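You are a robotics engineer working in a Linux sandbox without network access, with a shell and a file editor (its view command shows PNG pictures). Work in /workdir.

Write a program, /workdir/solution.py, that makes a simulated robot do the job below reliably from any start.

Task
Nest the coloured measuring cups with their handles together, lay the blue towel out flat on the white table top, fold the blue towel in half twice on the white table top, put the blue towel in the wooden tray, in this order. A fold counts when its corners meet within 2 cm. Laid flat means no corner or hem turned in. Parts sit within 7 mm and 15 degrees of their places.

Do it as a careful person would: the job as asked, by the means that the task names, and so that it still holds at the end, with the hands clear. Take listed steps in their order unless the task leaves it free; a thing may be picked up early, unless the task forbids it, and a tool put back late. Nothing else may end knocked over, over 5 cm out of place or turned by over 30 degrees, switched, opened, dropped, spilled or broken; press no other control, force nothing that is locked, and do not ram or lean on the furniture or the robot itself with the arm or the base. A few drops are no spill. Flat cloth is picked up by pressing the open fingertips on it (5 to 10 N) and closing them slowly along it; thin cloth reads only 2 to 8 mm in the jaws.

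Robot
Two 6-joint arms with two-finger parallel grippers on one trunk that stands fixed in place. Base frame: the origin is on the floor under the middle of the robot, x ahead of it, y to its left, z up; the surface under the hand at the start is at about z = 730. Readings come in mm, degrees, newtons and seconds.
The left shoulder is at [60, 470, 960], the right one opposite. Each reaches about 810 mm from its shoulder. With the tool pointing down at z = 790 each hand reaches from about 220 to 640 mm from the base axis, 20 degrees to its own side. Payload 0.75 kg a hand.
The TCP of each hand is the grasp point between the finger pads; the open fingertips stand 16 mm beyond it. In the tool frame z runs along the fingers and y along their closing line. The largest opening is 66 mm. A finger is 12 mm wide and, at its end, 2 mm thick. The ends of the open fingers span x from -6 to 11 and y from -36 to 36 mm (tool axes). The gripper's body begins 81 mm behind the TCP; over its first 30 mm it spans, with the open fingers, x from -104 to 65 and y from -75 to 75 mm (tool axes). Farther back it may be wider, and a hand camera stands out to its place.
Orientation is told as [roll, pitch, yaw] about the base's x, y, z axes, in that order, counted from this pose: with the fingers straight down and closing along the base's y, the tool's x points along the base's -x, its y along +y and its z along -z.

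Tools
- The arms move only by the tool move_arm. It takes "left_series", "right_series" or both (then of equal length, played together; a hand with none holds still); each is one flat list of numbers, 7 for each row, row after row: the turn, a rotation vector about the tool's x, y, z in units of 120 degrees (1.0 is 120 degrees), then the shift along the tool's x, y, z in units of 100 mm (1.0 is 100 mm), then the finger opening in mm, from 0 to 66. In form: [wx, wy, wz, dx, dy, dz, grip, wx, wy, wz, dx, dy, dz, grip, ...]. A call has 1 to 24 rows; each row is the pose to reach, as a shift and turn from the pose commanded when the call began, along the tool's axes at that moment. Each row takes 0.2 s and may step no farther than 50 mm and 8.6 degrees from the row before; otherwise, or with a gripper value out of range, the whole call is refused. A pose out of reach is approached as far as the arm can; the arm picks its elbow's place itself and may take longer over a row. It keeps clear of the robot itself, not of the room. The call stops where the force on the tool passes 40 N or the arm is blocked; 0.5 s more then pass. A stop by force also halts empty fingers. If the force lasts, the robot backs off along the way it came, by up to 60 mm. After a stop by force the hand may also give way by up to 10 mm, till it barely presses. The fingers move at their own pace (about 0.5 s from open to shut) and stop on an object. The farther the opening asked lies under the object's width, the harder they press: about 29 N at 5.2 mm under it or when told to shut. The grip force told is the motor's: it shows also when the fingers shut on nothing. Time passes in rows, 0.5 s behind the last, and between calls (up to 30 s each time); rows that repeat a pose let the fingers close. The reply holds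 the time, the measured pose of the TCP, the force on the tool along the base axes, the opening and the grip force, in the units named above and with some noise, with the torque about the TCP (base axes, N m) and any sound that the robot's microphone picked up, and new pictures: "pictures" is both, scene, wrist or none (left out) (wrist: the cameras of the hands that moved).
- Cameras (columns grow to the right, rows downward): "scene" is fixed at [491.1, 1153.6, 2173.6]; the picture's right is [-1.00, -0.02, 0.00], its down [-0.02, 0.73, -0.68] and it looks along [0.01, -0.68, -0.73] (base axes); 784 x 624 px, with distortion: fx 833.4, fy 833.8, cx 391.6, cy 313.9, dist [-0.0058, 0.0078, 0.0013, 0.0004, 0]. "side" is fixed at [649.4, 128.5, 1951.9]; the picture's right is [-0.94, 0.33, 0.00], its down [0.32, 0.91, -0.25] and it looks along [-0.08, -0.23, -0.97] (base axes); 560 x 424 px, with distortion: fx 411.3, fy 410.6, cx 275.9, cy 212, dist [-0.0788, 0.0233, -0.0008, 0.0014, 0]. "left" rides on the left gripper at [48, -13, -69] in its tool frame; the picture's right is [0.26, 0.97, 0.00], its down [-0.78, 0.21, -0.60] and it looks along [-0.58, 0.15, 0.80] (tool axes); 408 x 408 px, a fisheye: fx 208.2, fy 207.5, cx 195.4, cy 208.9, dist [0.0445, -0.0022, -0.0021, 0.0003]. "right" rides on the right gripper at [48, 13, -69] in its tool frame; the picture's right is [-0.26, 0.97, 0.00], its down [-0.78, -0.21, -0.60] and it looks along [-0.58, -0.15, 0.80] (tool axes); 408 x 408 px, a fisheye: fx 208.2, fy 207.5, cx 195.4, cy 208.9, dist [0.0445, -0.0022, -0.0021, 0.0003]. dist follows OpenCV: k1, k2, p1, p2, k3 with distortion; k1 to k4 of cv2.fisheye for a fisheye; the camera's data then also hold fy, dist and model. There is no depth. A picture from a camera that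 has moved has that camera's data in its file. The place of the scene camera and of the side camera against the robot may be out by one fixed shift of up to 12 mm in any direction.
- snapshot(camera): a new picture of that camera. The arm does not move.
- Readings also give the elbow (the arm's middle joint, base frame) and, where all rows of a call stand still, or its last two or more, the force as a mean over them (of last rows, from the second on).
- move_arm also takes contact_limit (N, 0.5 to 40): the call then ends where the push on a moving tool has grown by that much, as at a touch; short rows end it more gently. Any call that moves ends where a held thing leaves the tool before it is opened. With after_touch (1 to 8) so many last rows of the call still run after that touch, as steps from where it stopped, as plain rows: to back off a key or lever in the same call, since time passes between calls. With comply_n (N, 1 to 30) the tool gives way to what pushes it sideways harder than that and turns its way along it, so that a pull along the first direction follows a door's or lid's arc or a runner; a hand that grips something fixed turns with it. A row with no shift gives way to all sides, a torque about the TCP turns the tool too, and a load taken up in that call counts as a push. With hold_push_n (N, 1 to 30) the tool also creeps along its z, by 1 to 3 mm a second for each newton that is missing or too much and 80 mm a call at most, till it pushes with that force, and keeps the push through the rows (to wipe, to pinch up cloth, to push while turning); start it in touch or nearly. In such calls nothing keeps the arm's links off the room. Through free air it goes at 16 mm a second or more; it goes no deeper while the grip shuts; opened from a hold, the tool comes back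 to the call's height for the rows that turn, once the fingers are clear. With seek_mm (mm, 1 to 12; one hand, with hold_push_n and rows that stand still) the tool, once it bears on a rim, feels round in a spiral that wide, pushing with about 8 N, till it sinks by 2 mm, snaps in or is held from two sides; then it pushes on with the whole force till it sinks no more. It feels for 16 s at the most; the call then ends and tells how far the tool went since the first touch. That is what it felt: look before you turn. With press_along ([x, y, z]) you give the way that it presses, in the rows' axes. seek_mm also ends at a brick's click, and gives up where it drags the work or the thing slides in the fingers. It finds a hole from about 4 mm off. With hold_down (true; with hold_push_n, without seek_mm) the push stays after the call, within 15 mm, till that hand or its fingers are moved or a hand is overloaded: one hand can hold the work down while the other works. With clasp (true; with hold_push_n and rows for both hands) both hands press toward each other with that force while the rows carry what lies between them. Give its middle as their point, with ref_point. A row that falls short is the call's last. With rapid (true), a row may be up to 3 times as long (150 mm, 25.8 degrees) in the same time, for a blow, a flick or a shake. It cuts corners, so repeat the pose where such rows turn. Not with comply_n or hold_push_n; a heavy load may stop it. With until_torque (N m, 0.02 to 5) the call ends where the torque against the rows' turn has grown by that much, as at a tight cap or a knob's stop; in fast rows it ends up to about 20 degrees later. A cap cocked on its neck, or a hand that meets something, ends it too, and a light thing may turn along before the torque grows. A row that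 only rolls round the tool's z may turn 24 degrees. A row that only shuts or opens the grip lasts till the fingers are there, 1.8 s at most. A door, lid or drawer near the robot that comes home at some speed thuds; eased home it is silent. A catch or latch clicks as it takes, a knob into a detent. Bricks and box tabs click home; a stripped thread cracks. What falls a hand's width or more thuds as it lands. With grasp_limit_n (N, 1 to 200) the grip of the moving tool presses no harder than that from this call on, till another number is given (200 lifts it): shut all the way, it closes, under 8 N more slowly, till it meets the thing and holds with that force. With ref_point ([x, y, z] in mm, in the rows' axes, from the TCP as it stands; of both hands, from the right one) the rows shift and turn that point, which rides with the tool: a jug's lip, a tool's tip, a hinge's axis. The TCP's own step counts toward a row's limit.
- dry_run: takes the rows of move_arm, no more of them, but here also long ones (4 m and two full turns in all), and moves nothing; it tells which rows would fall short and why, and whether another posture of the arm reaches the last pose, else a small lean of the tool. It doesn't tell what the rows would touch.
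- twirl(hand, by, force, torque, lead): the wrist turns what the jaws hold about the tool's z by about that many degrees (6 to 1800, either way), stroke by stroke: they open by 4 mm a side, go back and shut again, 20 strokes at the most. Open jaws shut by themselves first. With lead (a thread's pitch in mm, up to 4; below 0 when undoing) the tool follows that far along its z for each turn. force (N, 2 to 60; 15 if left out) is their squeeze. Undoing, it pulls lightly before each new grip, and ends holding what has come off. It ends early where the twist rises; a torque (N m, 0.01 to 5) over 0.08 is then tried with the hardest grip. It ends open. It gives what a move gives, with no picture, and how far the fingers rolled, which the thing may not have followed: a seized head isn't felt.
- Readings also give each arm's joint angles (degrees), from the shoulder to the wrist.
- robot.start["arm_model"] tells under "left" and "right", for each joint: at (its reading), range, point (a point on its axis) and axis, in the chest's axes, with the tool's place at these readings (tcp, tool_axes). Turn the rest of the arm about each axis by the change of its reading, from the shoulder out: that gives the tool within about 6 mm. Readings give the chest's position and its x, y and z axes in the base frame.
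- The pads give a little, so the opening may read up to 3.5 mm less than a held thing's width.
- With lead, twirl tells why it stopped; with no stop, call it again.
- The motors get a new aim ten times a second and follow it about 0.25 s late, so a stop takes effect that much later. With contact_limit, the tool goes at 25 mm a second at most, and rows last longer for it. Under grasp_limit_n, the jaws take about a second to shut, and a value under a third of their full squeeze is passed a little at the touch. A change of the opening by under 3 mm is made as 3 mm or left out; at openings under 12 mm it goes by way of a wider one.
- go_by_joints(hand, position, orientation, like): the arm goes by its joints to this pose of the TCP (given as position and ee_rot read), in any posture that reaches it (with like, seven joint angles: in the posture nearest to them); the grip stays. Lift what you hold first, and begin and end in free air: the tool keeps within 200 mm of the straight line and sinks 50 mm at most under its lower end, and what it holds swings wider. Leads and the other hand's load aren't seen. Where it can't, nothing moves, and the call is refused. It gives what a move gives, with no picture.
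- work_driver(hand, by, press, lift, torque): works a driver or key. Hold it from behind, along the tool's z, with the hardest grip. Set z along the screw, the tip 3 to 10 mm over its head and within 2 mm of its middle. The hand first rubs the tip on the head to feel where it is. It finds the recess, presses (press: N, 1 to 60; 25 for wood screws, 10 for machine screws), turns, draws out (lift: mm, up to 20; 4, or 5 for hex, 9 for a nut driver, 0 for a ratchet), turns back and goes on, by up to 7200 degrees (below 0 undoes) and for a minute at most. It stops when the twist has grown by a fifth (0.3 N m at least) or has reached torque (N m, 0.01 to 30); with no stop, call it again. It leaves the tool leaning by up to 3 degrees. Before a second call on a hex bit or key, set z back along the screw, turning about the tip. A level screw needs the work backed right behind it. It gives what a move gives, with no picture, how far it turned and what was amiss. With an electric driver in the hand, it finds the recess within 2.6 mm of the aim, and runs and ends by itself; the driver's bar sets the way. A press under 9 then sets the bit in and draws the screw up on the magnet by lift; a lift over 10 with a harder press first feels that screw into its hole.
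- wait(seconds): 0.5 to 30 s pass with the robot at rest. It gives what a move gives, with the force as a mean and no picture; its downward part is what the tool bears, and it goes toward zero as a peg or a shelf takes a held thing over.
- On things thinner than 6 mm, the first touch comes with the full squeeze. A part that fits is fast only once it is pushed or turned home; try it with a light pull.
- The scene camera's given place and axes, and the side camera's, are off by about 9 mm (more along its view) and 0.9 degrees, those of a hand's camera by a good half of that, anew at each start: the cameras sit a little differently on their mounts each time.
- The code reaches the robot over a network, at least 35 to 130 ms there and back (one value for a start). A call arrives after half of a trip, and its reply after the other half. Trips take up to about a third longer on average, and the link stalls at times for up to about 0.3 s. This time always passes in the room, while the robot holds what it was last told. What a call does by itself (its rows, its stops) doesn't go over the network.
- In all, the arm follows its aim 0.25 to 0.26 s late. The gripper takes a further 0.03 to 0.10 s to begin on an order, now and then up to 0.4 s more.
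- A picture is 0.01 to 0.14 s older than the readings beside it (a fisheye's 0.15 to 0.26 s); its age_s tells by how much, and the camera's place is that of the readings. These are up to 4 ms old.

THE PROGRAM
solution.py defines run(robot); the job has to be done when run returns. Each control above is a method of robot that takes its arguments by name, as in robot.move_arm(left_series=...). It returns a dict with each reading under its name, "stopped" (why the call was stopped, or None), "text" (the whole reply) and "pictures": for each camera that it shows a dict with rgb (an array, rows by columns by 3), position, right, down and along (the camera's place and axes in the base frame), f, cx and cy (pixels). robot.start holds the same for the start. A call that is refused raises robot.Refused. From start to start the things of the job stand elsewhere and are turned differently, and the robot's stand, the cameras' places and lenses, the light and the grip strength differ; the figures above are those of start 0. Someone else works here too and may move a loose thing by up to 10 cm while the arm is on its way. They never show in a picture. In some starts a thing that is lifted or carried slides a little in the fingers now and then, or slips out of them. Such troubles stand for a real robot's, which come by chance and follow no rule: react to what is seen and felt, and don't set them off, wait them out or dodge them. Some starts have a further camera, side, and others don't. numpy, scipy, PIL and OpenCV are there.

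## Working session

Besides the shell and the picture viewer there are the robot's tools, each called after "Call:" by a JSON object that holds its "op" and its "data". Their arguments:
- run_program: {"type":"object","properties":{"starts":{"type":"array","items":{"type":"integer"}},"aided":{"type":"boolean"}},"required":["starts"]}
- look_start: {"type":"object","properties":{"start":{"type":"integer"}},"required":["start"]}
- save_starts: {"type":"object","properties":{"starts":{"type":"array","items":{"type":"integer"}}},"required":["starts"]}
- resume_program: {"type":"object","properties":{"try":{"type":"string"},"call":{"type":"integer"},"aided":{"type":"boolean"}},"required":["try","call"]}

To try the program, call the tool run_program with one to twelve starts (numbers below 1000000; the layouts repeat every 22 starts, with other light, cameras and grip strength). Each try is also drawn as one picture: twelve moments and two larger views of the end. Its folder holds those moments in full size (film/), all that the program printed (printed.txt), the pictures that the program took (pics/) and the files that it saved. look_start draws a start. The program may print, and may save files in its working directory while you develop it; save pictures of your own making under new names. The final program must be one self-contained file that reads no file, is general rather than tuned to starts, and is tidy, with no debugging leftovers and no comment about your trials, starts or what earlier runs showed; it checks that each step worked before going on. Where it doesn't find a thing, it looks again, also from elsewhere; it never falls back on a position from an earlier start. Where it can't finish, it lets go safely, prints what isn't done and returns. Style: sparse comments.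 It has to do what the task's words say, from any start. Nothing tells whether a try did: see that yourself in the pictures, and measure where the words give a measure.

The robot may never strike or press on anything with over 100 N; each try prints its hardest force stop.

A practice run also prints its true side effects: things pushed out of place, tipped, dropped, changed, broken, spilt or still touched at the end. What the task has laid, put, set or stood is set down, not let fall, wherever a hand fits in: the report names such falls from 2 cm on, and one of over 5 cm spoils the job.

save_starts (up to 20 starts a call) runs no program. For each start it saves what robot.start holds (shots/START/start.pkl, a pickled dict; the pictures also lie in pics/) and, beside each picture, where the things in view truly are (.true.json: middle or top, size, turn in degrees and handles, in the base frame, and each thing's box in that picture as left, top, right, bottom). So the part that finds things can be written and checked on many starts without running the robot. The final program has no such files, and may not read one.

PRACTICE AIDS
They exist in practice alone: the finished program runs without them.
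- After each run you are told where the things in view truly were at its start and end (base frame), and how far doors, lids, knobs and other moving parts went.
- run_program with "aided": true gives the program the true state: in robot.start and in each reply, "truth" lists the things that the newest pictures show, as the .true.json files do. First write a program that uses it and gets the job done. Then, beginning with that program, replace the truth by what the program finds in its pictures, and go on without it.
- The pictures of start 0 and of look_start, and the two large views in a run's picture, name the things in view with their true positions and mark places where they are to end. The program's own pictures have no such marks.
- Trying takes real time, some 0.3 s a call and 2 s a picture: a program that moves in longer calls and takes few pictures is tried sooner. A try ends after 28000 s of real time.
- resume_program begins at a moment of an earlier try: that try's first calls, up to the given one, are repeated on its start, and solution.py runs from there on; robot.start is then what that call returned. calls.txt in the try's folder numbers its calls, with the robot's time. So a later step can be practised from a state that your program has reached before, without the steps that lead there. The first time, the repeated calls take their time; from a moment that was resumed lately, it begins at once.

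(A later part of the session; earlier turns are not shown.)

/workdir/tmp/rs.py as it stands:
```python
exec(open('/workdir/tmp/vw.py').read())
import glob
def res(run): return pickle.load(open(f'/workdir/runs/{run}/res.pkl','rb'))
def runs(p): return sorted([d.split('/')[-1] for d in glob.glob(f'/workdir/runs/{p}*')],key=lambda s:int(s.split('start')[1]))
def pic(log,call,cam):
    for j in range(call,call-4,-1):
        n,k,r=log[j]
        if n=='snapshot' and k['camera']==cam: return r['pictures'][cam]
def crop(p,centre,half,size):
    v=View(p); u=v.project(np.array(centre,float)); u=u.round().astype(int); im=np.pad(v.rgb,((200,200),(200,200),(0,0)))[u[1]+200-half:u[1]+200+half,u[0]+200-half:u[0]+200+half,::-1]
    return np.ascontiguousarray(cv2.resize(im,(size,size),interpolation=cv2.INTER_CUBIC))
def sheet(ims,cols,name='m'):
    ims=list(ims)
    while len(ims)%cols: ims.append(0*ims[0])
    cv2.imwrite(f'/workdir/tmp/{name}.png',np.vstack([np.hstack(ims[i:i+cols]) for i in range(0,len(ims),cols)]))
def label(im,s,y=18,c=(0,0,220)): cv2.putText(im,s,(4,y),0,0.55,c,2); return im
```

```bash
cd /workdir && cat src/p6_hands.py && cat src/p5_cloth.py
```

```text
# ---------------------------------------------------------------- handling cloth

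PINCH = 50.0
PRESS = 5.0


def fingertips(point, yaw, lean=0.0, toward=None):
    """The tool's pose that has the ends of its fingers at point."""
    return hand_pose(point + UP * 6 * abs(math.sin(math.radians(lean))), yaw, lean, toward) @ pose((-PAD, 0, -TIP))


def tip_of(T):
    return carry(T, (PAD, 0, TIP))


def yaw_at(arm, T):
    """The hand's yaw, counted the way its wrist has turned to it."""
    azimuth = bearing(T[:3, 3] - arm.shoulder)
    return azimuth + wrap(bearing(T[:3, 1]) - 90 - azimuth)


def tilted(T, angle, toward):
    """Turns the tool about its fingertips so that they point more toward the given bearing."""
    return pose(tip_of(T), turn(angle * heading(toward - 90))) @ pose(-tip_of(T)) @ T


def outstretched(arm, T):
    """Leans the tool away from the shoulder as far as the reach demands."""
    toward = bearing(tip_of(T) - arm.shoulder)
    for angle in range(max(0, int(tip_of(T)[2] - arm.shoulder[2]) // 6), 112, 2):
        if strain(arm, tilted(T, angle, toward)) < 563:
            break
    return tilted(T, angle, toward)


def scooping(pin, inward, yaw, opening):
    """One fingertip on the folded towel at pin, the other on the table outside its corner."""
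    opening = max(opening, 6)
    roll = min(24, math.degrees(math.asin(min(1, 6 / opening))))
    between = -math.cos(math.radians(roll)) * heading(inward) + math.sin(math.radians(roll)) * UP
    return tilted(fingertips(pin + between * opening / 2, yaw), roll, inward)


def stroke(rig, paths, openings, push):
    """Presses the fingertips down while they slide through the poses and the openings."""
    aims, grips = {}, {}
    for arm, path in paths.items():
        goals = [arm.goal]
        for T in path:
            goals.append(arm.solve(T, goals[-1]))
            if goals[-1] is None:
                raise Trouble(f"the {arm.name} hand cannot reach {T[:3, 3].round()}")
        aims[arm] = arm.aims(goals[:1], push / 2) + arm.aims(goals[:1] * 2 + goals[1:], push)
        grips[arm] = np.r_[[arm.grip] * 3, openings]
    rig.send(aims, grips, landed=True)


def steps(start, end):
    """Openings from start to end, in steps that the gripper makes properly."""
    return np.linspace(start, end, int(abs(end - start) / 4.9) + 1)[1:]


def rub(rig, slides, opening, push=PRESS, slow=1):
    """Opens or shuts the fingers along the cloth while each hand slides by the given amount."""
    openings = np.repeat(steps(next(iter(slides)).grip, opening), slow)
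    shares = np.arange(1, len(openings) + 1) / len(openings)
    stroke(rig, {arm: [shifted(arm.wanted(), by * s) for s in shares] for arm, by in slides.items()}, openings, push)


def alight(rig, poses, opening):
    """Comes down from above until the fingertips just touch."""
    for arm in poses:
        arm.grip = opening
    bring(rig, {arm: shifted(T, UP * 80) for arm, T in poses.items()})
    rig.follow({arm: [shifted(T, UP * h) for h in (55, 38)] for arm, T in poses.items()})
    rig.lower(poses, [20, 10, 2], step=4.6)


def bring(rig, poses):
    goals = {arm: reach_for(arm, T) for arm, T in poses.items()}
    if any(q is None for q in goals.values()):
        raise Trouble("a place is out of reach")
    rig.travel(goals)


def rise(rig, arms, height=70.0):
    rig.follow({arm: [shifted(arm.wanted(), UP * h) for h in (8, 25, height)] for arm in arms})


def sweep(rig, stations, step=20.0):
    """Takes the hands through a list of stations, each a pose per arm, and checks that they still hold."""
    rig.follow({arm: [station[arm] for station in stations] for arm in stations[0]}, step=step)
    if not all(arm.holds() for arm in stations[0]):
        raise Trouble("the towel slipped")


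def tauten(rig, pair, width, limit, step):
    """Draws the hands apart until the cloth holds them back. pair gives their poses for a width."""
    while True:
        sweep(rig, [pair(width)], 30)
        span = norm(tip_of(rig.left.tool()) - tip_of(rig.right.tool()))
        print('      span', round(width), round(width - span, 1), rig.left.force[1], rig.right.force[1])  # DEBUG
        if width - span > 8 or width >= limit:
            return min(width, span + 5)
        width = min(width + step, limit)


def draping(hang, run):
    """Distances and heights along which hanging cloth is laid so that its lower end trails all the time."""
    heights = np.array([1.13, 1.03, 0.97, 0.915, 0.75, 0.5, 0.26, 0.1]) * hang
    trailing = np.array([0, 0, 0.12, 0.2, 0.445, 0.725, 0.91, 0.98]) * hang
    return list(zip(trailing + np.array([0, 0.2, 0.4, 0.6, 0.7, 0.8, 0.9, 0.95]) * (run - hang), heights))


# ---------------------------------------------------------------- seeing the towel and the tray

LENGTH, WIDTH = 430.0, 292.0
TRAY = 290.0, 230.0, 30.0
TRAY_FLOOR = 6.0
MAP = np.stack(np.meshgrid(np.arange(130, 800, CELL), np.arange(-740, 360, CELL), [TABLE]), -1)[:, :, 0]


def disc(radius):
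    return cv2.getStructuringElement(cv2.MORPH_ELLIPSE, (2 * round(radius / CELL) + 1,) * 2)


def on_map(image, points):
    return sample(image, (np.asarray(points)[..., :2] - MAP[0, 0, :2]) / CELL)


def unblocked(view):
    """From 0 on the fingers, the lens's rim and other dark things to 1 well clear of them."""
    free = np.uint8(~cv2.morphologyEx(np.uint8(view.dark), cv2.MORPH_OPEN, np.ones((5, 5))).astype(bool))
    for side in (-1, 1):
        uv = view.pixels(carry(inv(view.arm.mount), finger_points(view.opening, side)))
        cv2.fillConvexPoly(free, cv2.convexHull(np.int32(uv)), 0)
    free[[0, -1]] = free[:, [0, -1]] = 0
    return ((cv2.distanceTransform(free, cv2.DIST_L2, 3) - 5) / 12).clip(0, 1)


def blueness(view):
    r, g, b = cv2.split(view.image)
    return np.minimum(b - r, 3.5 * np.minimum(g - r, b - g)) / (b + r + 0.1)


def woodness(view):
    return np.float32((view.hue > 14) & (view.hue < 48) & (view.saturation > 0.27))


def mosaic(views, measure, level):
    """Lays a measure of the pictures out on MAP, favouring near views. Also tells which cells were seen."""
    points = MAP + UP * (level - TABLE)
    total = weight = 0
    for view in views:
        uv = view.project(points)
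        share = sample(unblocked(view), uv) * np.float32(300 / norm(points - view.pose[:3, 3])) ** 8
        total, weight = total + share * sample(measure(view), uv), weight + share
    return total / (weight + 1e-9), weight > 1e-4


def largest_patch(mask):
    count, labels, stats, _ = cv2.connectedComponentsWithStats(np.uint8(mask))
    if count < 2:
        return np.zeros(mask.shape, np.uint8)
    return np.uint8(binary_fill_holes(labels == 1 + stats[1:, cv2.CC_STAT_AREA].argmax()))


def outline_of(mask):
    """The mask's edge as points CELL apart, anticlockwise from above."""
    contour = max(cv2.findContours(mask, cv2.RETR_EXTERNAL, cv2.CHAIN_APPROX_NONE)[0], key=len)[::-1, 0]
    points = MAP[contour[:, 1], contour[:, 0]]
    points = (points + np.roll(points, 1, 0) + np.roll(points, -1, 0)) / 3
    run = np.r_[0, norm(np.diff(points, axis=0)).cumsum()]
    return np.stack([np.interp(np.arange(0, run[-1], CELL), run, p) for p in points.T], 1)


def line_through(points):
    """A point and a direction, running from the first of the points to the last."""
    dx, dy, x, y = cv2.fitLine(np.float32(points[:, :2]), cv2.DIST_HUBER, 2, 0.01, 0.01)[:, 0]
    along = np.array([dx, dy, 0.0])
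    return np.array([x, y, TABLE]), along * (1 if along @ (points[-1] - points[0]) > 0 else -1)


def crossing(first, second):
    (p, u), (q, v) = first, second
    return p + u * np.cross(q - p, v)[2] / (np.cross(u, v)[2] + 1e-9)


class Corner:
    """A place where the outline turns; blunt is how much of its apex is missing."""

    def __init__(self, points):
        middle = len(points) // 2
        for start, end, missing in ((13, 36, 15), (6, 28, 8)):
            before = line_through(points[middle - end:middle - start + 1])
            after = line_through(points[middle + start:middle + end + 1])
            self.angle = 180 - (bearing(after[1]) - bearing(before[1]) + 90) % 360 + 90
            self.inward = bearing(after[1]) + self.angle / 2
            self.apex = crossing(before, after) if self.angle > 20 else points[middle]
            self.blunt = norm(points - self.apex).min()
            self.tip = self.apex + heading(self.inward) * max(0, self.blunt - 5)
            self.square = abs(self.angle - 90) < 14 and self.blunt < missing
            if self.square:
                break


class Chart:
    """The towel as seen from above."""

    def __init__(self, views, level=TABLE + 1):
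        self.shade, seen = mosaic(views, blueness, level)
        strongest = cv2.dilate(self.shade, disc(7))
        blue = (self.shade > 0.07) & (self.shade > 0.4 * strongest) & (cv2.dilate(strongest, disc(20)) > 0.22)
        self.mask = largest_patch(cv2.morphologyEx(np.uint8(blue), cv2.MORPH_CLOSE, disc(24)))
        self.area = self.mask.sum() * CELL**2
        self.found = self.area > 2500
        self.corners, self.whole = [], False
        if not self.found:
            return
        self.middle = MAP[self.mask > 0].mean(0)
        self.outline = points = outline_of(self.mask)
        unseen = on_map(cv2.dilate(np.uint8(~seen), disc(12)), points[None])[0] > 0
        self.whole = not unseen.any()
        back, on = unit(points - np.roll(points, 20, 0)), unit(np.roll(points, -20, 0) - points)
        turning = np.degrees(np.arctan2(np.cross(back, on)[:, 2], (back * on).sum(1)))
        for k in np.flatnonzero((turning > 42) & (turning == maximum_filter1d(turning, 41, mode="wrap"))):
            near = np.arange(k - 36, k + 37) % len(points)
            if not unseen[near[23:-23]].any():
                self.corners.append(Corner(points[near]))

    def hem(self, start, end):
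        """From 0 to 1, how well the checks to the left of this line run along it."""
        along = unit(end - start)
        s, t = np.meshgrid(np.arange(30, norm(end - start) - 30, CELL), np.arange(8, 62, CELL))
        points = start + s[..., None] * along + t[..., None] * np.cross(UP, along)
        strip, cloth = on_map(self.shade, points), on_map(self.mask, points)
        size = 27, 27
        level = cv2.blur(strip, size)
        stripes = sum(cv2.blur((cv2.blur(strip, way) - level) ** 2, size) for way in ((27, 1), (1, 27)))
        return float((cloth * stripes / (cv2.blur((strip - level) ** 2, size) + 1e-4)).mean())

    def rectangle(self):
        """The four corners of straight lines fitted to the outline, and how far the outline strays from these."""
        box = np.array([at(p, TABLE) for p in cv2.boxPoints(cv2.minAreaRect(np.float32(self.outline[:, :2])))])
        box = box if np.cross(box[1] - box[0], box[2] - box[1])[2] > 0 else box[::-1]
        points = self.outline
        for _ in range(2):
            ways = unit(np.roll(box, -1, 0) - box)
            depths = np.cross(ways, points[:, None] - box)[..., 2]
            sides = [points[depths.argmin(1) == k] for k in range(4)]
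            if min(map(len, sides)) < 10:
                return box, math.inf
            lines = [line_through(side[(side @ way).argsort()]) for side, way in zip(sides, ways)]
            box = np.array([crossing(lines[k - 1], lines[k]) for k in range(4)])
        return box, float(np.abs(depths.min(1)).max())

    def measures(self, across, along):
        """Tells whether the towel is a clean rectangle of about this size, along being its extent from left to right."""
        if not self.whole:
            return False
        box, stray = self.rectangle()
        box = np.roll(box, -(box[:, 1] - box[:, 0]).argmax(), 0)
        sides = norm(np.roll(box, -1, 0) - box)
        print('   box', sides, round(stray, 1), [round(self.hem(box[k - 1], box[k]), 2) for k in range(4)] if stray < 99 else '')  # DEBUG
        self.box = box
        return stray < 9 and np.abs(sides - [along, across] * 2).max() < 11


def find_tray(views):
    """The tray's pose, with x along it, or None."""
    wood, seen = mosaic(views, woodness, TABLE + TRAY[2])
    wood = np.float32(np.where(seen, wood, 0.5))
    x, y = np.meshgrid(*[np.arange(-200, 201, CELL)] * 2)
    best = 0.62, None
    for yaw in range(-90, 90, 3):
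        along, across = heading(yaw), heading(yaw + 90)
        outside = np.maximum(np.abs(x * along[0] + y * along[1]) - TRAY[0] / 2, np.abs(x * across[0] + y * across[1]) - TRAY[1] / 2)
        inner, rim, ring = outside < -20, (outside >= -20) & (outside < 0), (outside >= 0) & (outside < 16)
        scores = cv2.filter2D(wood, -1, np.float32(0.2 * inner / inner.sum() + 0.8 * rim / rim.sum() - ring / ring.sum()))
        cell = np.unravel_index(scores.argmax(), scores.shape)
        if scores[cell] > best[0]:
            best = scores[cell], standing(*MAP[cell][:2], yaw, TABLE + TRAY_FLOOR)
    print('   tray', round(float(best[0]), 2), None if best[1] is None else (best[1][:2, 3], round(yaw_of(best[1]))))  # DEBUG
    return best[1]


def near_edge(views):
    """The x from which on the table is there."""
    top, _ = mosaic(views, lambda view: np.float32((view.saturation < 0.2) | (blueness(view) > 0.07)), TABLE)
    rows = np.abs(MAP[:, 0, 1] + 100) < 200
    gaps = MAP[0, (top[rows].mean(0) < 0.7) & (MAP[0, :, 0] < 330), 0]
    return gaps.max(initial=MAP[0, 0, 0])
```

```bash
cd /workdir && cat src/p1_geom.py src/p2_arm.py
```

```text
"""Nest the measuring cups, spread the towel, fold it twice and put it in the tray.

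Lengths are in mm, angles in degrees, poses are 4x4 matrices in the base frame.
"""
import math
import re

import cv2
import numpy as np
from scipy.ndimage import binary_fill_holes, maximum_filter1d
from scipy.spatial.transform import Rotation

TABLE = 730.0
UP = np.array([0.0, 0.0, 1.0])
DOWN = np.diag([-1.0, 1.0, -1.0])
TIP = 14.5
OPEN = 66.0


class Trouble(Exception):
    """A step did not work out."""


# ---------------------------------------------------------------- geometry

def pose(p=(0, 0, 0), R=None):
    T = np.eye(4)
    T[:3, 3] = p
    if R is not None:
        T[:3, :3] = R
    return T


def turn(vector):
    return cv2.Rodrigues(np.radians(np.asarray(vector, float)))[0]


def turn_of(R):
    return Rotation.from_matrix(R).as_rotvec(degrees=True)


def nudge(x):
    return pose(x[:3], turn(x[3:]))


def inv(T):
    return pose(-T[:3, :3].T @ T[:3, 3], T[:3, :3].T)


def carry(T, points):
    return np.asarray(points, float) @ T[:3, :3].T + T[:3, 3]


def shifted(T, by):
    return pose(by) @ T


def blend(A, B, s):
    R = A[:3, :3] @ turn(s * turn_of(A[:3, :3].T @ B[:3, :3]))
    return pose(A[:3, 3] + s * (B[:3, 3] - A[:3, 3]), R)


def gap(A, B):
    return norm(A[:3, 3] - B[:3, 3]), norm(turn_of(A[:3, :3].T @ B[:3, :3]))


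def norm(v):
    return np.linalg.norm(v, axis=-1)


def unit(v):
    v = np.asarray(v, float)
    return v / (norm(v)[..., None] + 1e-12)


def heading(angle):
    return np.array([math.cos(math.radians(angle)), math.sin(math.radians(angle)), 0.0])


def bearing(v):
    return math.degrees(math.atan2(v[1], v[0]))


def wrap(angle):
    return (angle + 180) % 360 - 180


def at(xy, z):
    return np.array([xy[0], xy[1], z], float)


def hand_pose(p, yaw, lean=0.0, toward=None):
    """Fingers down, camera looking toward yaw; the fingertips lean toward the given bearing."""
    axis = heading((yaw if toward is None else toward) - 90)
    return pose(p, turn(axis * lean) @ turn(UP * yaw) @ DOWN)


def sample(image, uv):
    uv = np.asarray(uv, np.float32)
    return cv2.remap(image, uv[..., 0], uv[..., 1], cv2.INTER_LINEAR)


class View:
    """A picture with its lens and the pose of its camera."""

    def __init__(self, picture):
        self.rgb = np.asarray(picture["rgb"])
        axes = np.array([picture["right"], picture["down"], picture["along"]], float).T
        self.pose = pose(picture["position"], Rotation.from_matrix(axes).as_matrix())
        self.focal = np.array([picture["f"], picture.get("fy", picture["f"])])
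        self.centre = np.array([picture["cx"], picture["cy"]])
        self.dist = np.array(picture.get("dist", [0] * 5), float)
        self.fisheye = picture.get("model") == "fisheye"

    def pixels(self, X):
        """Pixels of points given in the camera's frame."""
        k = self.dist
        if self.fisheye:
            r = np.hypot(X[..., 0], X[..., 1]) + 1e-9
            t = np.minimum(np.arctan2(r, X[..., 2]), 1.6)
            t2 = t * t
            xy = X[..., :2] * (t * (1 + t2 * (k[0] + t2 * (k[1] + t2 * (k[2] + t2 * k[3])))) / r)[..., None]
        else:
            z = np.maximum(X[..., 2], 1e-3)
            x, y = X[..., 0] / z, X[..., 1] / z
            r2 = np.minimum(x * x + y * y, 1.5)
            g = 1 + r2 * (k[0] + r2 * (k[1] + r2 * k[4]))
            xy = np.stack([x * g + 2 * k[2] * x * y + k[3] * (r2 + 2 * x * x),
                           y * g + 2 * k[3] * x * y + k[2] * (r2 + 2 * y * y)], -1)
        return xy * self.focal + self.centre

    def project(self, points):
        return self.pixels(carry(inv(self.pose), points))

    def rays(self, uv):
        xy = (np.asarray(uv, float).reshape(-1, 2) - self.centre) / self.focal
        if self.fisheye:
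            k, seen = self.dist, norm(xy) + 1e-9
            t = seen
            for _ in range(8):
                t = seen / (1 + t**2 * (k[0] + t**2 * (k[1] + t**2 * (k[2] + t**2 * k[3]))))
            d = np.c_[xy * (np.sin(t) / seen)[:, None], np.cos(t)]
        else:
            xy = cv2.undistortPoints(xy[:, None], np.eye(3), self.dist)[:, 0]
            d = unit(np.c_[xy, np.ones(len(xy))])
        return d @ self.pose[:3, :3].T

    def on_plane(self, uv, z):
        d, eye = self.rays(uv), self.pose[:3, 3]
        return eye + d * ((z - eye[2]) / np.minimum(d[:, 2], -1e-3))[:, None]


# ---------------------------------------------------------------- arms

JOINTS = [0, 1, 3, 4, 5, 6]
STIFFNESS = np.array([3700.0, 3700.0, 4500.0, 2000.0, 2000.0, 1000.0])  # N mm per degree
STAND_FRONT, STAND_TOP = 187.0, 855.0


def finger_points(opening, side):
    """Points on the edges of one finger, in the tool's frame."""
    s = np.linspace(0, 1, 12)[:, None, None]
    tip = np.array([[-6, 0, 15], [11, 0, 15], [-6, 3, 15], [11, 3, 15]])
    root = np.array([[-22, 0, -62], [22, 0, -62], [-22, 44, -62], [22, 44, -62]])
    return (tip + s * (root - tip) + [0, opening / 2, 0]).reshape(-1, 3) * [1, side, 1]


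HAND = np.vstack([finger_points(50, -1), finger_points(50, 1),
                  [[x, y, -58] for x in (35, 68) for y in (-32, 0, 32)],
                  [[x, side * y, -81] for x, y in ((-104, 10), (-60, 45), (0, 75), (35, 55), (65, 10)) for side in (-1, 1)],
                  [50 * heading(angle) + UP * z for angle in range(0, 360, 45) for z in (-130, -200)]])


def clearance(T):
    """How far the hand, in one pose or each of many, stays from the robot's stand."""
    x, z = (T[..., k, :3] @ HAND.T + T[..., k, 3:] for k in (0, 2))
    return np.where(z < STAND_TOP, x - STAND_FRONT, 999).min(-1)


class Arm:
    """Kinematics of one arm. errors holds those of its joint readings, camera mount and base, six each."""

    def __init__(self, name, start):
        model, chest = start["arm_model"][name], np.array(start["chest position"], float).round()
        self.name = name
        self.zero = np.array(model["at"])[JOINTS]
        self.points = np.array(model["point"])[JOINTS] + chest
        self.axes = unit(np.array(model["axis"])[JOINTS])
        self.limits = np.array(model["range"])[JOINTS]
        self.home = pose(model["tcp"] + chest, Rotation.from_matrix(np.array(model["tool_axes"]).T).as_matrix())
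        self.shoulder = self.points[1]
        self.errors = np.zeros(18)
        self.blur = 0.0
        self.read(start)
        self.mount = inv(self.forward(self.q)) @ View(start["pictures"][name]).pose
        self.goal = self.q.copy()
        self.aim = None
        self.way = np.zeros(6)
        self.offset = np.zeros(3)
        self.grip = OPEN

    def forward(self, q, jacobian=False):
        R, t, axes, points = np.eye(3), np.zeros(3), [], []
        for axis, point, angle in zip(self.axes, self.points, q - self.zero):
            axes.append(R @ axis)
            points.append(R @ point + t)
            R = R @ turn(axis * angle)
            t = points[-1] - R @ point
        T = pose(t, R) @ self.home
        if not jacobian:
            return T
        axes = np.array(axes)
        return T, np.vstack([np.radians(np.cross(axes, T[:3, 3] - points).T), axes.T])

    def miss(self, q, target):
        T, J = self.forward(q, True)
        return np.r_[target[:3, 3] - T[:3, 3], turn_of(target[:3, :3] @ T[:3, :3].T)], J

    def solve(self, target, q=None):
        """Joint readings at which the tool truly has this pose; None if out of reach."""
        q = (self.goal if q is None else q) + self.errors[:6]
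        target = inv(self.base(self.errors)) @ shifted(target, self.offset)
        for _ in range(40):
            e, J = self.miss(q, target)
            if np.abs(e).max() < 0.01:
                q = q - self.errors[:6]
                return q if self.room(q) > 0 else None
            step = np.linalg.solve(J.T @ J + 1e-3 * np.eye(6), J.T @ e)
            q = q + step * min(1, 15 / np.abs(step).max())
        return None

    def seed(self, target):
        """Joint angles near those of a usual posture for this pose."""
        azimuth = bearing(target[:3, 3] - self.shoulder)
        roll = wrap(bearing(-target[:3, 0]) - azimuth)
        side = np.sign(self.axes[0, 2])
        return np.array([side * azimuth, 30, 80, 0, 70, -side * roll])

    def room(self, q):
        """Least distance to a joint's limit or to the stretched elbow."""
        spare = np.minimum(q - self.limits[:, 0], self.limits[:, 1] - q) - 1
        return min(spare.min(), q[2] + self.errors[2] - 24)

    def read(self, reply):
        told = np.array(reply[self.name + "_joint angles"])[JOINTS]
        R = Rotation.from_euler("xyz", reply[self.name + "_ee_rot"], degrees=True).as_matrix() @ DOWN
        e, J = self.miss(told, pose(reply[self.name + "_position"], R))
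        self.q = told + np.linalg.solve(J.T @ J + 2 * np.eye(6), J.T @ e)
        self.width, self.squeeze = reply[self.name + "_width"], reply[self.name + "_grasp_force"]
        self.force = np.array(reply.get(self.name + "_mean force", reply[self.name + "_ft_force"]))

    def base(self, errors):
        return pose(self.shoulder) @ nudge(errors[12:]) @ pose(-self.shoulder)

    def tool(self, q=None):
        return self.base(self.errors) @ self.forward((self.q if q is None else q) + self.errors[:6])

    def wanted(self):
        return shifted(self.tool(self.goal), -self.offset)

    def trim(self, height=True):
        """Makes up, from now on, for what the tool misses its goal by in free air."""
        error = (self.tool() - self.wanted())[:3, 3]
        self.offset[:2] -= (0.7 * error[:2]).clip(-2.5, 2.5)
        self.offset[2] = (self.offset[2] - height * error[2]).clip(-9, 9)

    def holds(self):
        return self.grip == 0 and self.width > 0.8

    def camera(self, q, errors=None):
        errors = self.errors if errors is None else errors
        return self.base(errors) @ self.forward(q + errors[:6]) @ self.mount @ nudge(errors[6:12])

    def lag(self, q, way):
        """How far each joint stays off its aim when it moves the given way (-1 to 1)."""
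        T = self.forward(q)
        reach = norm((T[:3, 3] - 200 * T[:3, 2] - self.shoulder)[:2])
        rising = np.array([-0.15, 0.35, -0.1, -0.13, -0.25, -0.2])
        falling = np.array([0.15, 0.0052 * reach, 0.85, 0.13, 0.25, 0.2])
        return (rising + falling) / 2 + way * (rising - falling) / 2

    def aims(self, goals, push=0.0):
        """Joint aims that make the soft joints follow these goals, pressing down with push newtons."""
        aims = []
        for q in goals:
            step = q - self.goal
            self.way = np.where(np.abs(step) > 0.02, np.sign(step), self.way)
            self.goal = q
            torque = -push * np.degrees(self.forward(q, True)[1][2])
            aims.append(q - self.lag(q, self.way) + torque / STIFFNESS)
        return aims


class Rig:
    """Moves the arms in the true frame and takes their pictures."""

    def __init__(self, robot):
        self.robot = robot
        self.left, self.right = self.arms = [Arm(name, robot.start) for name in ("left", "right")]
        self.stopped = None

    def note(self, reply):
        for arm in self.arms:
            arm.read(reply)
        self.stopped = reply["stopped"] or ("out of reach" if "out of reach" in reply["text"] else None)

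    def command(self, arm, aim):
        """Goes by the joints; unlike rows, this does not depend on what was commanded before."""
        T = arm.forward(aim)
        angles = Rotation.from_matrix(T[:3, :3] @ DOWN).as_euler("xyz", degrees=True)
        try:
            self.note(self.robot.go_by_joints(hand=arm.name, position=T[:3, 3].tolist(), orientation=angles.tolist(),
                                              like=np.insert(aim, 2, 0).tolist()))
        except self.robot.Refused as refusal:
            self.stopped = str(refusal)
        arm.aim = arm.q.copy() if self.stopped else aim

    def jump(self, arm, q):
        self.command(arm, arm.aims([q])[0])
        self.check_stop([arm])

    def check_stop(self, arms):
        """After a stop the arms are told to stay where they are."""
        reason = self.stopped
        if reason:
            for arm in arms:
                arm.goal, arm.way = arm.q.copy(), np.zeros(6)
                self.command(arm, arm.aims([arm.goal])[0])
            raise Trouble(f"move stopped: {reason}")

    def send(self, aims, grips=None, landed=False):
        """Plays joint aims, given per arm as lists of equal length, with an opening for each.

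        Cloth that buckles between fingers on the table counts as lost now and then; landed plays on through that.
        """
        arms, rows = list(aims), []
        last = {arm: arm.aim for arm in arms}
        for k in range(len(aims[arms[0]])):
            steps = [gap(arm.forward(last[arm]), arm.forward(aims[arm][k])) for arm in arms]
            parts = max(1, *(math.ceil(max(d / 46, a / 8)) for d, a in steps))
            for s in np.arange(1, parts + 1) / parts:
                rows.append({arm: (last[arm] + s * (aims[arm][k] - last[arm]),
                                   grips[arm][k] if grips and arm in grips else arm.grip) for arm in arms})
            last = {arm: aims[arm][k] for arm in arms}
        while rows:
            series, played = {}, 24
            for arm in arms:
                origin, numbers = inv(arm.forward(arm.aim)), []
                for row in rows[:played]:
                    arm.aim, arm.grip = row[arm]
                    T = origin @ arm.forward(arm.aim)
                    numbers += [*turn_of(T[:3, :3]) / 120, *T[:3, 3] / 100, arm.grip]
                series[arm.name + "_series"] = [float(x) for x in numbers]
            self.note(self.robot.move_arm(**series))
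            lost = landed and re.search(r"row (\d+).*left the tool", self.stopped or "")
            if lost:
                played = int(lost[1])
                for arm in arms:
                    self.command(arm, rows[played - 1][arm][0])
            else:
                self.check_stop(arms)
            rows = rows[played:]

    def follow(self, paths, step=35.0, swing=7.0):
        """Takes each arm along straight lines through its list of poses, all arms in step."""
        goals = {arm: [arm.goal] for arm in paths}
        last = {arm: arm.wanted() for arm in paths}
        for targets in zip(*paths.values()):
            targets = dict(zip(paths, targets))
            gaps = [gap(last[arm], T) for arm, T in targets.items()]
            count = max(1, *(math.ceil(max(d / step, a / swing)) for d, a in gaps))
            for arm, T in targets.items():
                for s in np.arange(1, count + 1) / count:
                    q = arm.solve(blend(last[arm], T, s), goals[arm][-1])
                    if q is None:
                        raise Trouble(f"the {arm.name} hand cannot reach {T[:3, 3].round()}")
                    goals[arm].append(q)
            last = targets
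        self.send({arm: arm.aims(qs[1:]) for arm, qs in goals.items()})

    def move(self, arm, *targets, **pace):
        self.follow({arm: targets}, **pace)

    def travel(self, goals):
        """Takes each arm to its joint angles along a straight line in joint space."""
        count = 1
        for arm, q in goals.items():
            arm.offset[:2] = 0
            poses = [arm.forward(arm.goal + s * (q - arm.goal)) for s in np.linspace(0, 1, 9)]
            d, a = np.max([gap(A, B) for A, B in zip(poses, poses[1:])], 0) * 8
            count = max(count, math.ceil(d / 42), math.ceil(a / 7.5))
        shares = np.arange(1, count + 1) / count
        self.send({arm: arm.aims([arm.goal + s * (q - arm.goal) for s in shares]) for arm, q in goals.items()})

    def lower(self, targets, heights, step=4.0):
        """Descends in stages to these heights over the targets; the first stage has to end in free air."""
        for stage, height in enumerate(heights):
            for arm in targets if stage else ():
                arm.trim(height=stage == 1)
            self.follow({arm: [shifted(T, UP * height)] for arm, T in targets.items()}, step=step)

    def fingers(self, arms, opening, step=OPEN):
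        rows = max(1, int(min(abs(arm.grip - opening) for arm in arms) / step))
        grips = {arm: np.linspace(arm.grip, opening, rows + 1)[1:] for arm in arms}
        self.send({arm: [arm.aim] * rows for arm in arms}, grips)

    def look(self, *arms):
        """Pictures from the hands at rest, with their cameras' true poses."""
        self.note(self.robot.wait(seconds=0.5))
        views = [View(self.robot.snapshot(camera=arm.name)["pictures"][arm.name]) for arm in arms]
        for view, arm in zip(views, arms):
            view.arm, view.q, view.opening, view.pose = arm, arm.q.copy(), arm.width, arm.camera(arm.q)
        return [balance(view) for view in views]
```

```bash
cd /workdir && cat dev/devlib.py dev/e1.py build.py && cat tmp/fl3.py && cat tmp/ph.py
```

```text
import pickle, time, copy
np.set_printoptions(precision=1, suppress=True, linewidth=200)
say=print
_dbg=[]
def print(*a,**k):
    if 'View' in globals() and not _dbg and QUIET: _dbg.append(open('dbg.txt','w'))
    say(*a,**(dict(file=_dbg[0],flush=True) if _dbg else {}))
QUIET=False
class Timeout(BaseException): pass
class Rec:
    limit=1e9
    def __init__(s, robot):
        s.rig=None; s.base=0; s.robot=robot; s.start=robot.start; s.Refused=robot.Refused; s.log=[('start',{},robot.start)]; s.last=robot.start; s.t=robot.start.get('t',0)
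    def __getattr__(s,name):
        f=getattr(s.robot,name)
        def g(**kw):
            if s.t>s.limit: raise Timeout()
            t0=time.time(); r=f(**kw); r['wall']=time.time()-t0; r['arms']=copy.deepcopy([a.__dict__ for a in s.rig.arms]) if s.rig else None; s.log.append((name,kw,r)); s.last=r; s.t=r.get('t',s.t); r.get('stopped') and print('STOP',r['stopped'][:60]); return r
        return g
    def save(s): print('wall',round(sum(r.get('wall',0) for _,_,r in s.log[1:])),'pics',round(sum(r.get('wall',0) for n,_,r in s.log[1:] if n=='snapshot')),'sim',round(s.t-s.start['t'])); pickle.dump(s.log,open('log.pkl','wb'))
def towel_truth(rec,cam='side'):
    r=rec.snapshot(camera=cam)
    for o in r.get('truth',[]) if isinstance(r.get('truth'),list) else r.get('truth',{}).get('things',[]):
        if 'towel' in o['name']: return o
def things(r):
    t=r.get('truth',[]); return t['things'] if isinstance(t,dict) else t
def true_cups(truth):
    out={}
    D=[120,90,82,70,61,52,39]
    for o in truth:
        if 'measure' in o['name']:
            i=int(np.argmin([abs(o['size'][1]-d) for d in D])); a=math.radians(o['yaw'])
            out[i]=np.array([o['centre'][0]-25*math.cos(a),o['centre'][1]-25*math.sin(a),o['yaw'],*o['foot_top_z'],o['tilt']])
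    return out
def keep(obj,name='state.pkl'):
    rig=obj.rig; rb=rig.robot; rig.robot=None
    d=dict(arms=[a.__dict__ for a in rig.arms],cups=[{k:v for k,v in c.__dict__.items() if k not in('pinches','stations')} for c in obj.cups],bare=obj.bare)
    pickle.dump(d,open(name,'wb')); rig.robot=rb
def restore(rec,path):
    d=pickle.load(open(path,'rb'))
    rig=Rig.__new__(Rig); rig.robot=rec; rig.stopped=None; rig.arms=[]
    for a in d['arms']:
        arm=Arm.__new__(Arm); arm.__dict__.update(a); rig.arms.append(arm)
    rig.left,rig.right=rig.arms; rec.rig=rig
    return rig,d
def gauge(run):
    d=pickle.load(open(f'/workdir/runs/{run}/survey.pkl','rb')); s=int(run.split('start')[1])%22
    import json,glob
    tr={}
    for f in glob.glob(f'/workdir/shots/{s}/pics/*.true.json'):
        t=json.load(open(f)); tr.update(true_cups(t['things'] if isinstance(t,dict) else t))
    ks=[k for k in tr if d['cups'][k]['pose'] is not None]
    A=np.array([tr[k][:2] for k in ks]); B=np.array([d['cups'][k]['pose'][:2,3] for k in ks])
    a,b=A-A.mean(0),B-B.mean(0); th=math.atan2((a[:,0]*b[:,1]-a[:,1]*b[:,0]).sum(),(a*b).sum())
    G=pose((0,0,0),turn(UP*math.degrees(th))); G[:2,3]=B.mean(0)-G[:2,:2]@A.mean(0)
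    return G
def tw(rec,G,label='',cam='side'):
    o=towel_truth(rec,cam)
    if o is None: print(label,'towel not in view'); return None
    c=carry(G,o['own_corners']); print(label,'call',len(rec.log)-1+rec.base,c.round().astype(int).tolist(),'open',o['lies_open'],'top',o['top_z'],{k:v for k,v in o.items() if k not in('name','centre','corners','top_z','own_corners','lies_open','box')} or ''); return c
def resume(rec,run,call):
    """call: number in calls.txt of that run"""
    log=pickle.load(open(f'/workdir/runs/{run}/log.pkl','rb'))
    total=int(open(f'/workdir/runs/{run}/calls.txt').read().strip().split('\n')[-1].split()[0]); i=call-(total-(len(log)-1)); assert i>0
    rig=Rig.__new__(Rig); rig.robot=rec; rig.stopped=None; rig.arms=[]
    for a in log[i][2]['arms']:
        arm=Arm.__new__(Arm); arm.__dict__.update(a); rig.arms.append(arm)
    rig.left,rig.right=rig.arms; rec.rig=rig; rec.base=call
    if 'left_width' in log[i][2]: rig.note(log[i][2])
    return rig
def report(rig): print('   ',*[f'{a.name} {tip_of(a.tool())} err {a.tool()[:3,3]-a.wanted()[:3,3]} w {a.width} g {a.squeeze} f {a.force};' for a in rig.arms])
def shots(rig,*names):
    rig.note(rig.robot.wait(seconds=0.5))
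    for n in names: rig.robot.snapshot(camera=n)
def meets(c): print('   meet 0-3',(c[0]-c[3]).round(),'1-2',(c[1]-c[2]).round(),'0-1',(c[0]-c[1]).round(),'3-2',(c[3]-c[2]).round())
def spread4(c): return round(max(norm(a-b) for a in c for b in c))
def truth_of(rec):
    for n,k,r in rec.log[::-1]:
        for o in things(r):
            if 'towel' in o['name']:
                c=np.array(o['own_corners']); d=lambda i,j:round(norm(c[i]-c[j]))
                return f"open {o['lies_open']} top {o['top_z']} sides {d(0,1),d(1,2),d(2,3),d(3,0)} diag {d(0,2),d(1,3)} {c.astype(int).tolist()}"
        if n=='snapshot': break
    return ''

def truth_towel(rec):
    for n,k,r in rec.log[::-1][:12]:
        for o in things(r):
            if 'towel' in o['name']: return o
def flaw(o):
    """how far each own corner is from the best fitting true rectangle"""
    c=np.array(o['own_corners'])[:,:2]; best=None
    for m in (1,-1):
        A=np.array([[-215,-146*m],[215,-146*m],[215,146*m],[-215,146*m]],float); w=np.ones(4)
        for _ in range(12):
            a,b=A-w@A/w.sum(),c-w@c/w.sum(); th=math.atan2((w*(a[:,0]*b[:,1]-a[:,1]*b[:,0])).sum(),(w[:,None]*a*b).sum())
            e=norm(a@turn(UP*math.degrees(th))[:2,:2].T-b); w=1/(9+e**2)
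        if best is None or e.sum()<best.sum(): best=e
    order=sorted(range(4),key=lambda k:(c[k,0]>c[:,0].mean(),-c[k,1]))
    return best[order].round().astype(int)
RES=[]
def probe(rig,label,*cams):
    rec=rig.robot
    if not hasattr(rec,'log'): return
    if cams!=('scene',): rig.note(rec.wait(seconds=0.5))
    for c in cams: rec.snapshot(camera=c)
    note(rec,label,w=[a.width for a in rig.arms],sq=[a.squeeze for a in rig.arms],tips=[tip_of(a.tool()) for a in rig.arms])
def note(rec,label,**k):
    o=None
    for n,kw,r in rec.log[::-1]:
        if n!='snapshot' or o is not None: break
        o=next((x for x in things(r) if 'towel' in x['name']),None)
    RES.append(dict(label=label,call=len(rec.log)-1,t=rec.t,o=o,**k))

import random, traceback
ASKEW,ASIDE=5,3.5
def pairs(o):
    c=np.array(o['own_corners']); return round(norm(c[0]-c[1])),round(norm(c[2]-c[3]))
def run(robot):
    global QUIET; QUIET=True
    rec=Rec(robot); rec.limit=LIMIT; out=[]; R=random.Random(int(abs(robot.start['left_position'][0]*977+robot.start['right_position'][1]*131)*10))
    def mark(s,show=True): show and out.append(s); print('##',s,len(rec.log)-1,round(rec.t),truth_of(rec))
    try:
        rig=Rig(rec); rec.rig=rig; N=Nesting(rig); N.survey(); keep(N,'survey.pkl')
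        N.nest(); park(rig,*rig.arms); keep(N); mark(f'N{round(rec.t)}/{len(N.failed)}')
        T=Towel(rig,N.cups); T.look_at_tray()
        STY=[None,(50,6),(40,17),(32,5)]; order=R.sample(STY,4); finals=0; state=0; tests=5; views=0; T.used=None; crashes=0; tries=0
        while True:
            try:
                chart=T.scan(); o=truth_towel(rec)
                if not chart.found: chart=T.stowed()[1]; o=truth_towel(rec)
                share=chart.area/LENGTH/WIDTH; used,T.used=T.used,None
                note(rec,'scan',share=share,used=used,state=state,laid=list(T.laid))
                if chart.whole: chart.measures(*SIZES[state])
                if state==0:
                    f=flaw(o); final=used is not None and not used[0]; finals+=final
                    mark(('' if used is None else 'A' if used[0] else 'F')+('' if not used else str(STY.index(used[1])))+(f":{f.max()}" if final else ''))
                    if final and share>0.88 and chart.whole and views<4: views+=1; T.corner_views(chart.box); note(rec,'closeups',flaw=f)
                    if final and chart.whole and f.max()<=9 and o['lies_open']>=0.97 and finals>=4:
                        F=FOLDS[0]; F.shift=R.choice([2,5,7]); note(rec,'fold1',shift=F.shift,box=chart.box); state=1; tries=0; T.laid=[]; T.fold(chart.box,F)
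                        continue
                    if final and finals<4 and f[:2].max()<=9: T.laid=[True]
                    T.style=order[finals] if finals<4 else R.choice(STY); T.pull=R.choice([3,10]); T.spread(chart)
                elif state==1:
                    mark(f'h{max(pairs(o))}',tries==0); tries+=1
                    if not chart.whole or abs(share-0.49)>0.1 or tries>9: state=0; continue
                    F=FOLDS[1]; F.opening,F.push,F.slow,F.insets=R.choice([44,66]),R.choice([2.5,5,9]),R.choice([1,2]),(R.choice([12,24]),R.choice([-3,4,19,32]))
                    F.test=tests>0; tests-=1
                    note(rec,'fold2',opening=F.opening,push=F.push,slow=F.slow,insets=F.insets,test=F.test,box=chart.box); T.fold(chart.box,F); state=2
                else:
                    mark(f"q{spread4(np.array(o['own_corners']))}"); state=0
                    if chart.whole and abs(share-0.25)<0.07:
                        T.scoop=R.choice([40,50]),R.choice([3,6]); note(rec,'stow',scoop=T.scoop,box=chart.box); T.stow(chart.box)
                        ok=T.stowed()[0]; note(rec,'stowed',ok=ok); mark(f"s{spread4(np.array(truth_towel(rec)['own_corners']))}{'+' if ok else '-'}")
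            except Trouble as e:
                note(rec,'trouble',e=str(e)); T.used=None
                if not (state==1 and 'crease' in str(e)): mark('!'+str(e)[-9:])
                try: T.let_go()
                except Trouble as e: mark('!!'+str(e)[-9:])
            except Exception as e:
                print(traceback.format_exc()); mark('CRASH '+repr(e)[:40]); crashes+=1; state=0
                if crashes>3: break
                T.let_go()
    except (Trouble,Timeout) as e: mark('END '+str(e))
    finally: rec.save(); pickle.dump(RES,open('res.pkl','wb')); say(' '.join(out))
LIMIT=1750
import sys,glob
parts=sorted(glob.glob('/workdir/src/p*.py'))
dev=len(sys.argv)>1
if dev: parts=[p for p in parts if 'p9' not in p or '+' in sys.argv]
src=''.join(open(p).read() for p in parts)
if dev: src+=open('/workdir/dev/devlib.py').read()+open(sys.argv[1]).read()
else: src=''.join(l for l in src.splitlines(True) if '# DEBUG' not in l)
open('/workdir/solution.py','w').write(src.rstrip()+'\n')
open('/workdir/dev/lib.py','w').write(''.join(open(p).read() for p in sorted(glob.glob('/workdir/src/p*.py'))))
exec(open('/workdir/tmp/rs.py').read())
D=pickle.load(open('/workdir/tmp/fl.pkl','rb'))
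def mk(d):
    c=Chart.__new__(Chart); c.__dict__.update(d); return c
def feats(c):
    box,stray=c.rectangle(); box=np.roll(box,-(box[:,1]-box[:,0]).argmax(),0)
    P=c.outline; ap=[]; bl=[]; an=[]; ks=[]
    for k in range(4):
        way=unit(unit(box[k]-box[k-1])+unit(box[k]-box[(k+1)%4])); i=(P@way).argmax(); ks.append(i)
        pts=P[np.arange(i-36,i+37)%len(P)]
        b,a=line_through(pts[:24]),line_through(pts[49:]); x=crossing(b,a); ap.append(x); bl.append(((x-pts)@way).min()); an.append(wrap(bearing(a[1])-bearing(b[1]))-90)
    ap=np.array(ap); sides=norm(np.roll(ap,-1,0)-ap)-[423,285]*2
    dep=np.cross(unit(np.roll(ap,-1,0)-ap),P[:,None]-ap)[...,2].min(1)
    return f"bl {np.round(bl).astype(int)} an {np.abs(an).max():.0f} sd {sides.round().astype(int)} in {dep.max():.0f} out {-dep.min():.0f} sh {c.area/430/292:.3f}"
for o in sorted(D,key=lambda o:o['flaw'].max())[:50]:
    say(o['run'][9:].ljust(2),str(o['flaw'][[0,1,3,2]]).ljust(13),o['open'],feats(mk(o['ch'])),'|| '+feats(mk(o['c2']))[:24] if o['c2'] else '')
exec(open('/workdir/tmp/rs.py').read())
D=pickle.load(open('/workdir/tmp/fl.pkl','rb'))
def stripe(shade,p,way,across):
    s,t=np.meshgrid(np.arange(-36,36.1,2),np.arange(-8,29,2.))
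    v=on_map(shade,p+s[...,None]*way+t[...,None]*across).mean(0); w=np.hanning(len(v)); v=v-(v*w).sum()/w.sum()
    return np.angle((v*w*np.exp(2j*np.pi*s[0]/36)).sum())*36/2/np.pi
for o in sorted(D,key=lambda o:o['flaw'].max())[:17]:
    c=Chart.__new__(Chart); c.__dict__.update(o['ch']); box,_=c.rectangle(); box=np.roll(box,-(box[:,1]-box[:,0]).argmax(),0)
    near,far=(box[0]+box[1])/2,(box[2]+box[3])/2; d=unit(far-near); n=np.cross(UP,d); l,r=(box[0]+box[3])/2,(box[1]+box[2])/2; e=unit(l-r)
    say(o['run'][9:],np.round([stripe(c.shade,near+19*d,n,d),stripe(c.shade,(near+far)/2,n,d),stripe(c.shade,far-19*d,n,-d)],1),np.round([stripe(c.shade,l-19*e,d,-e),stripe(c.shade,(l+r)/2,d,e),stripe(c.shade,r+19*e,d,e)],1))
```

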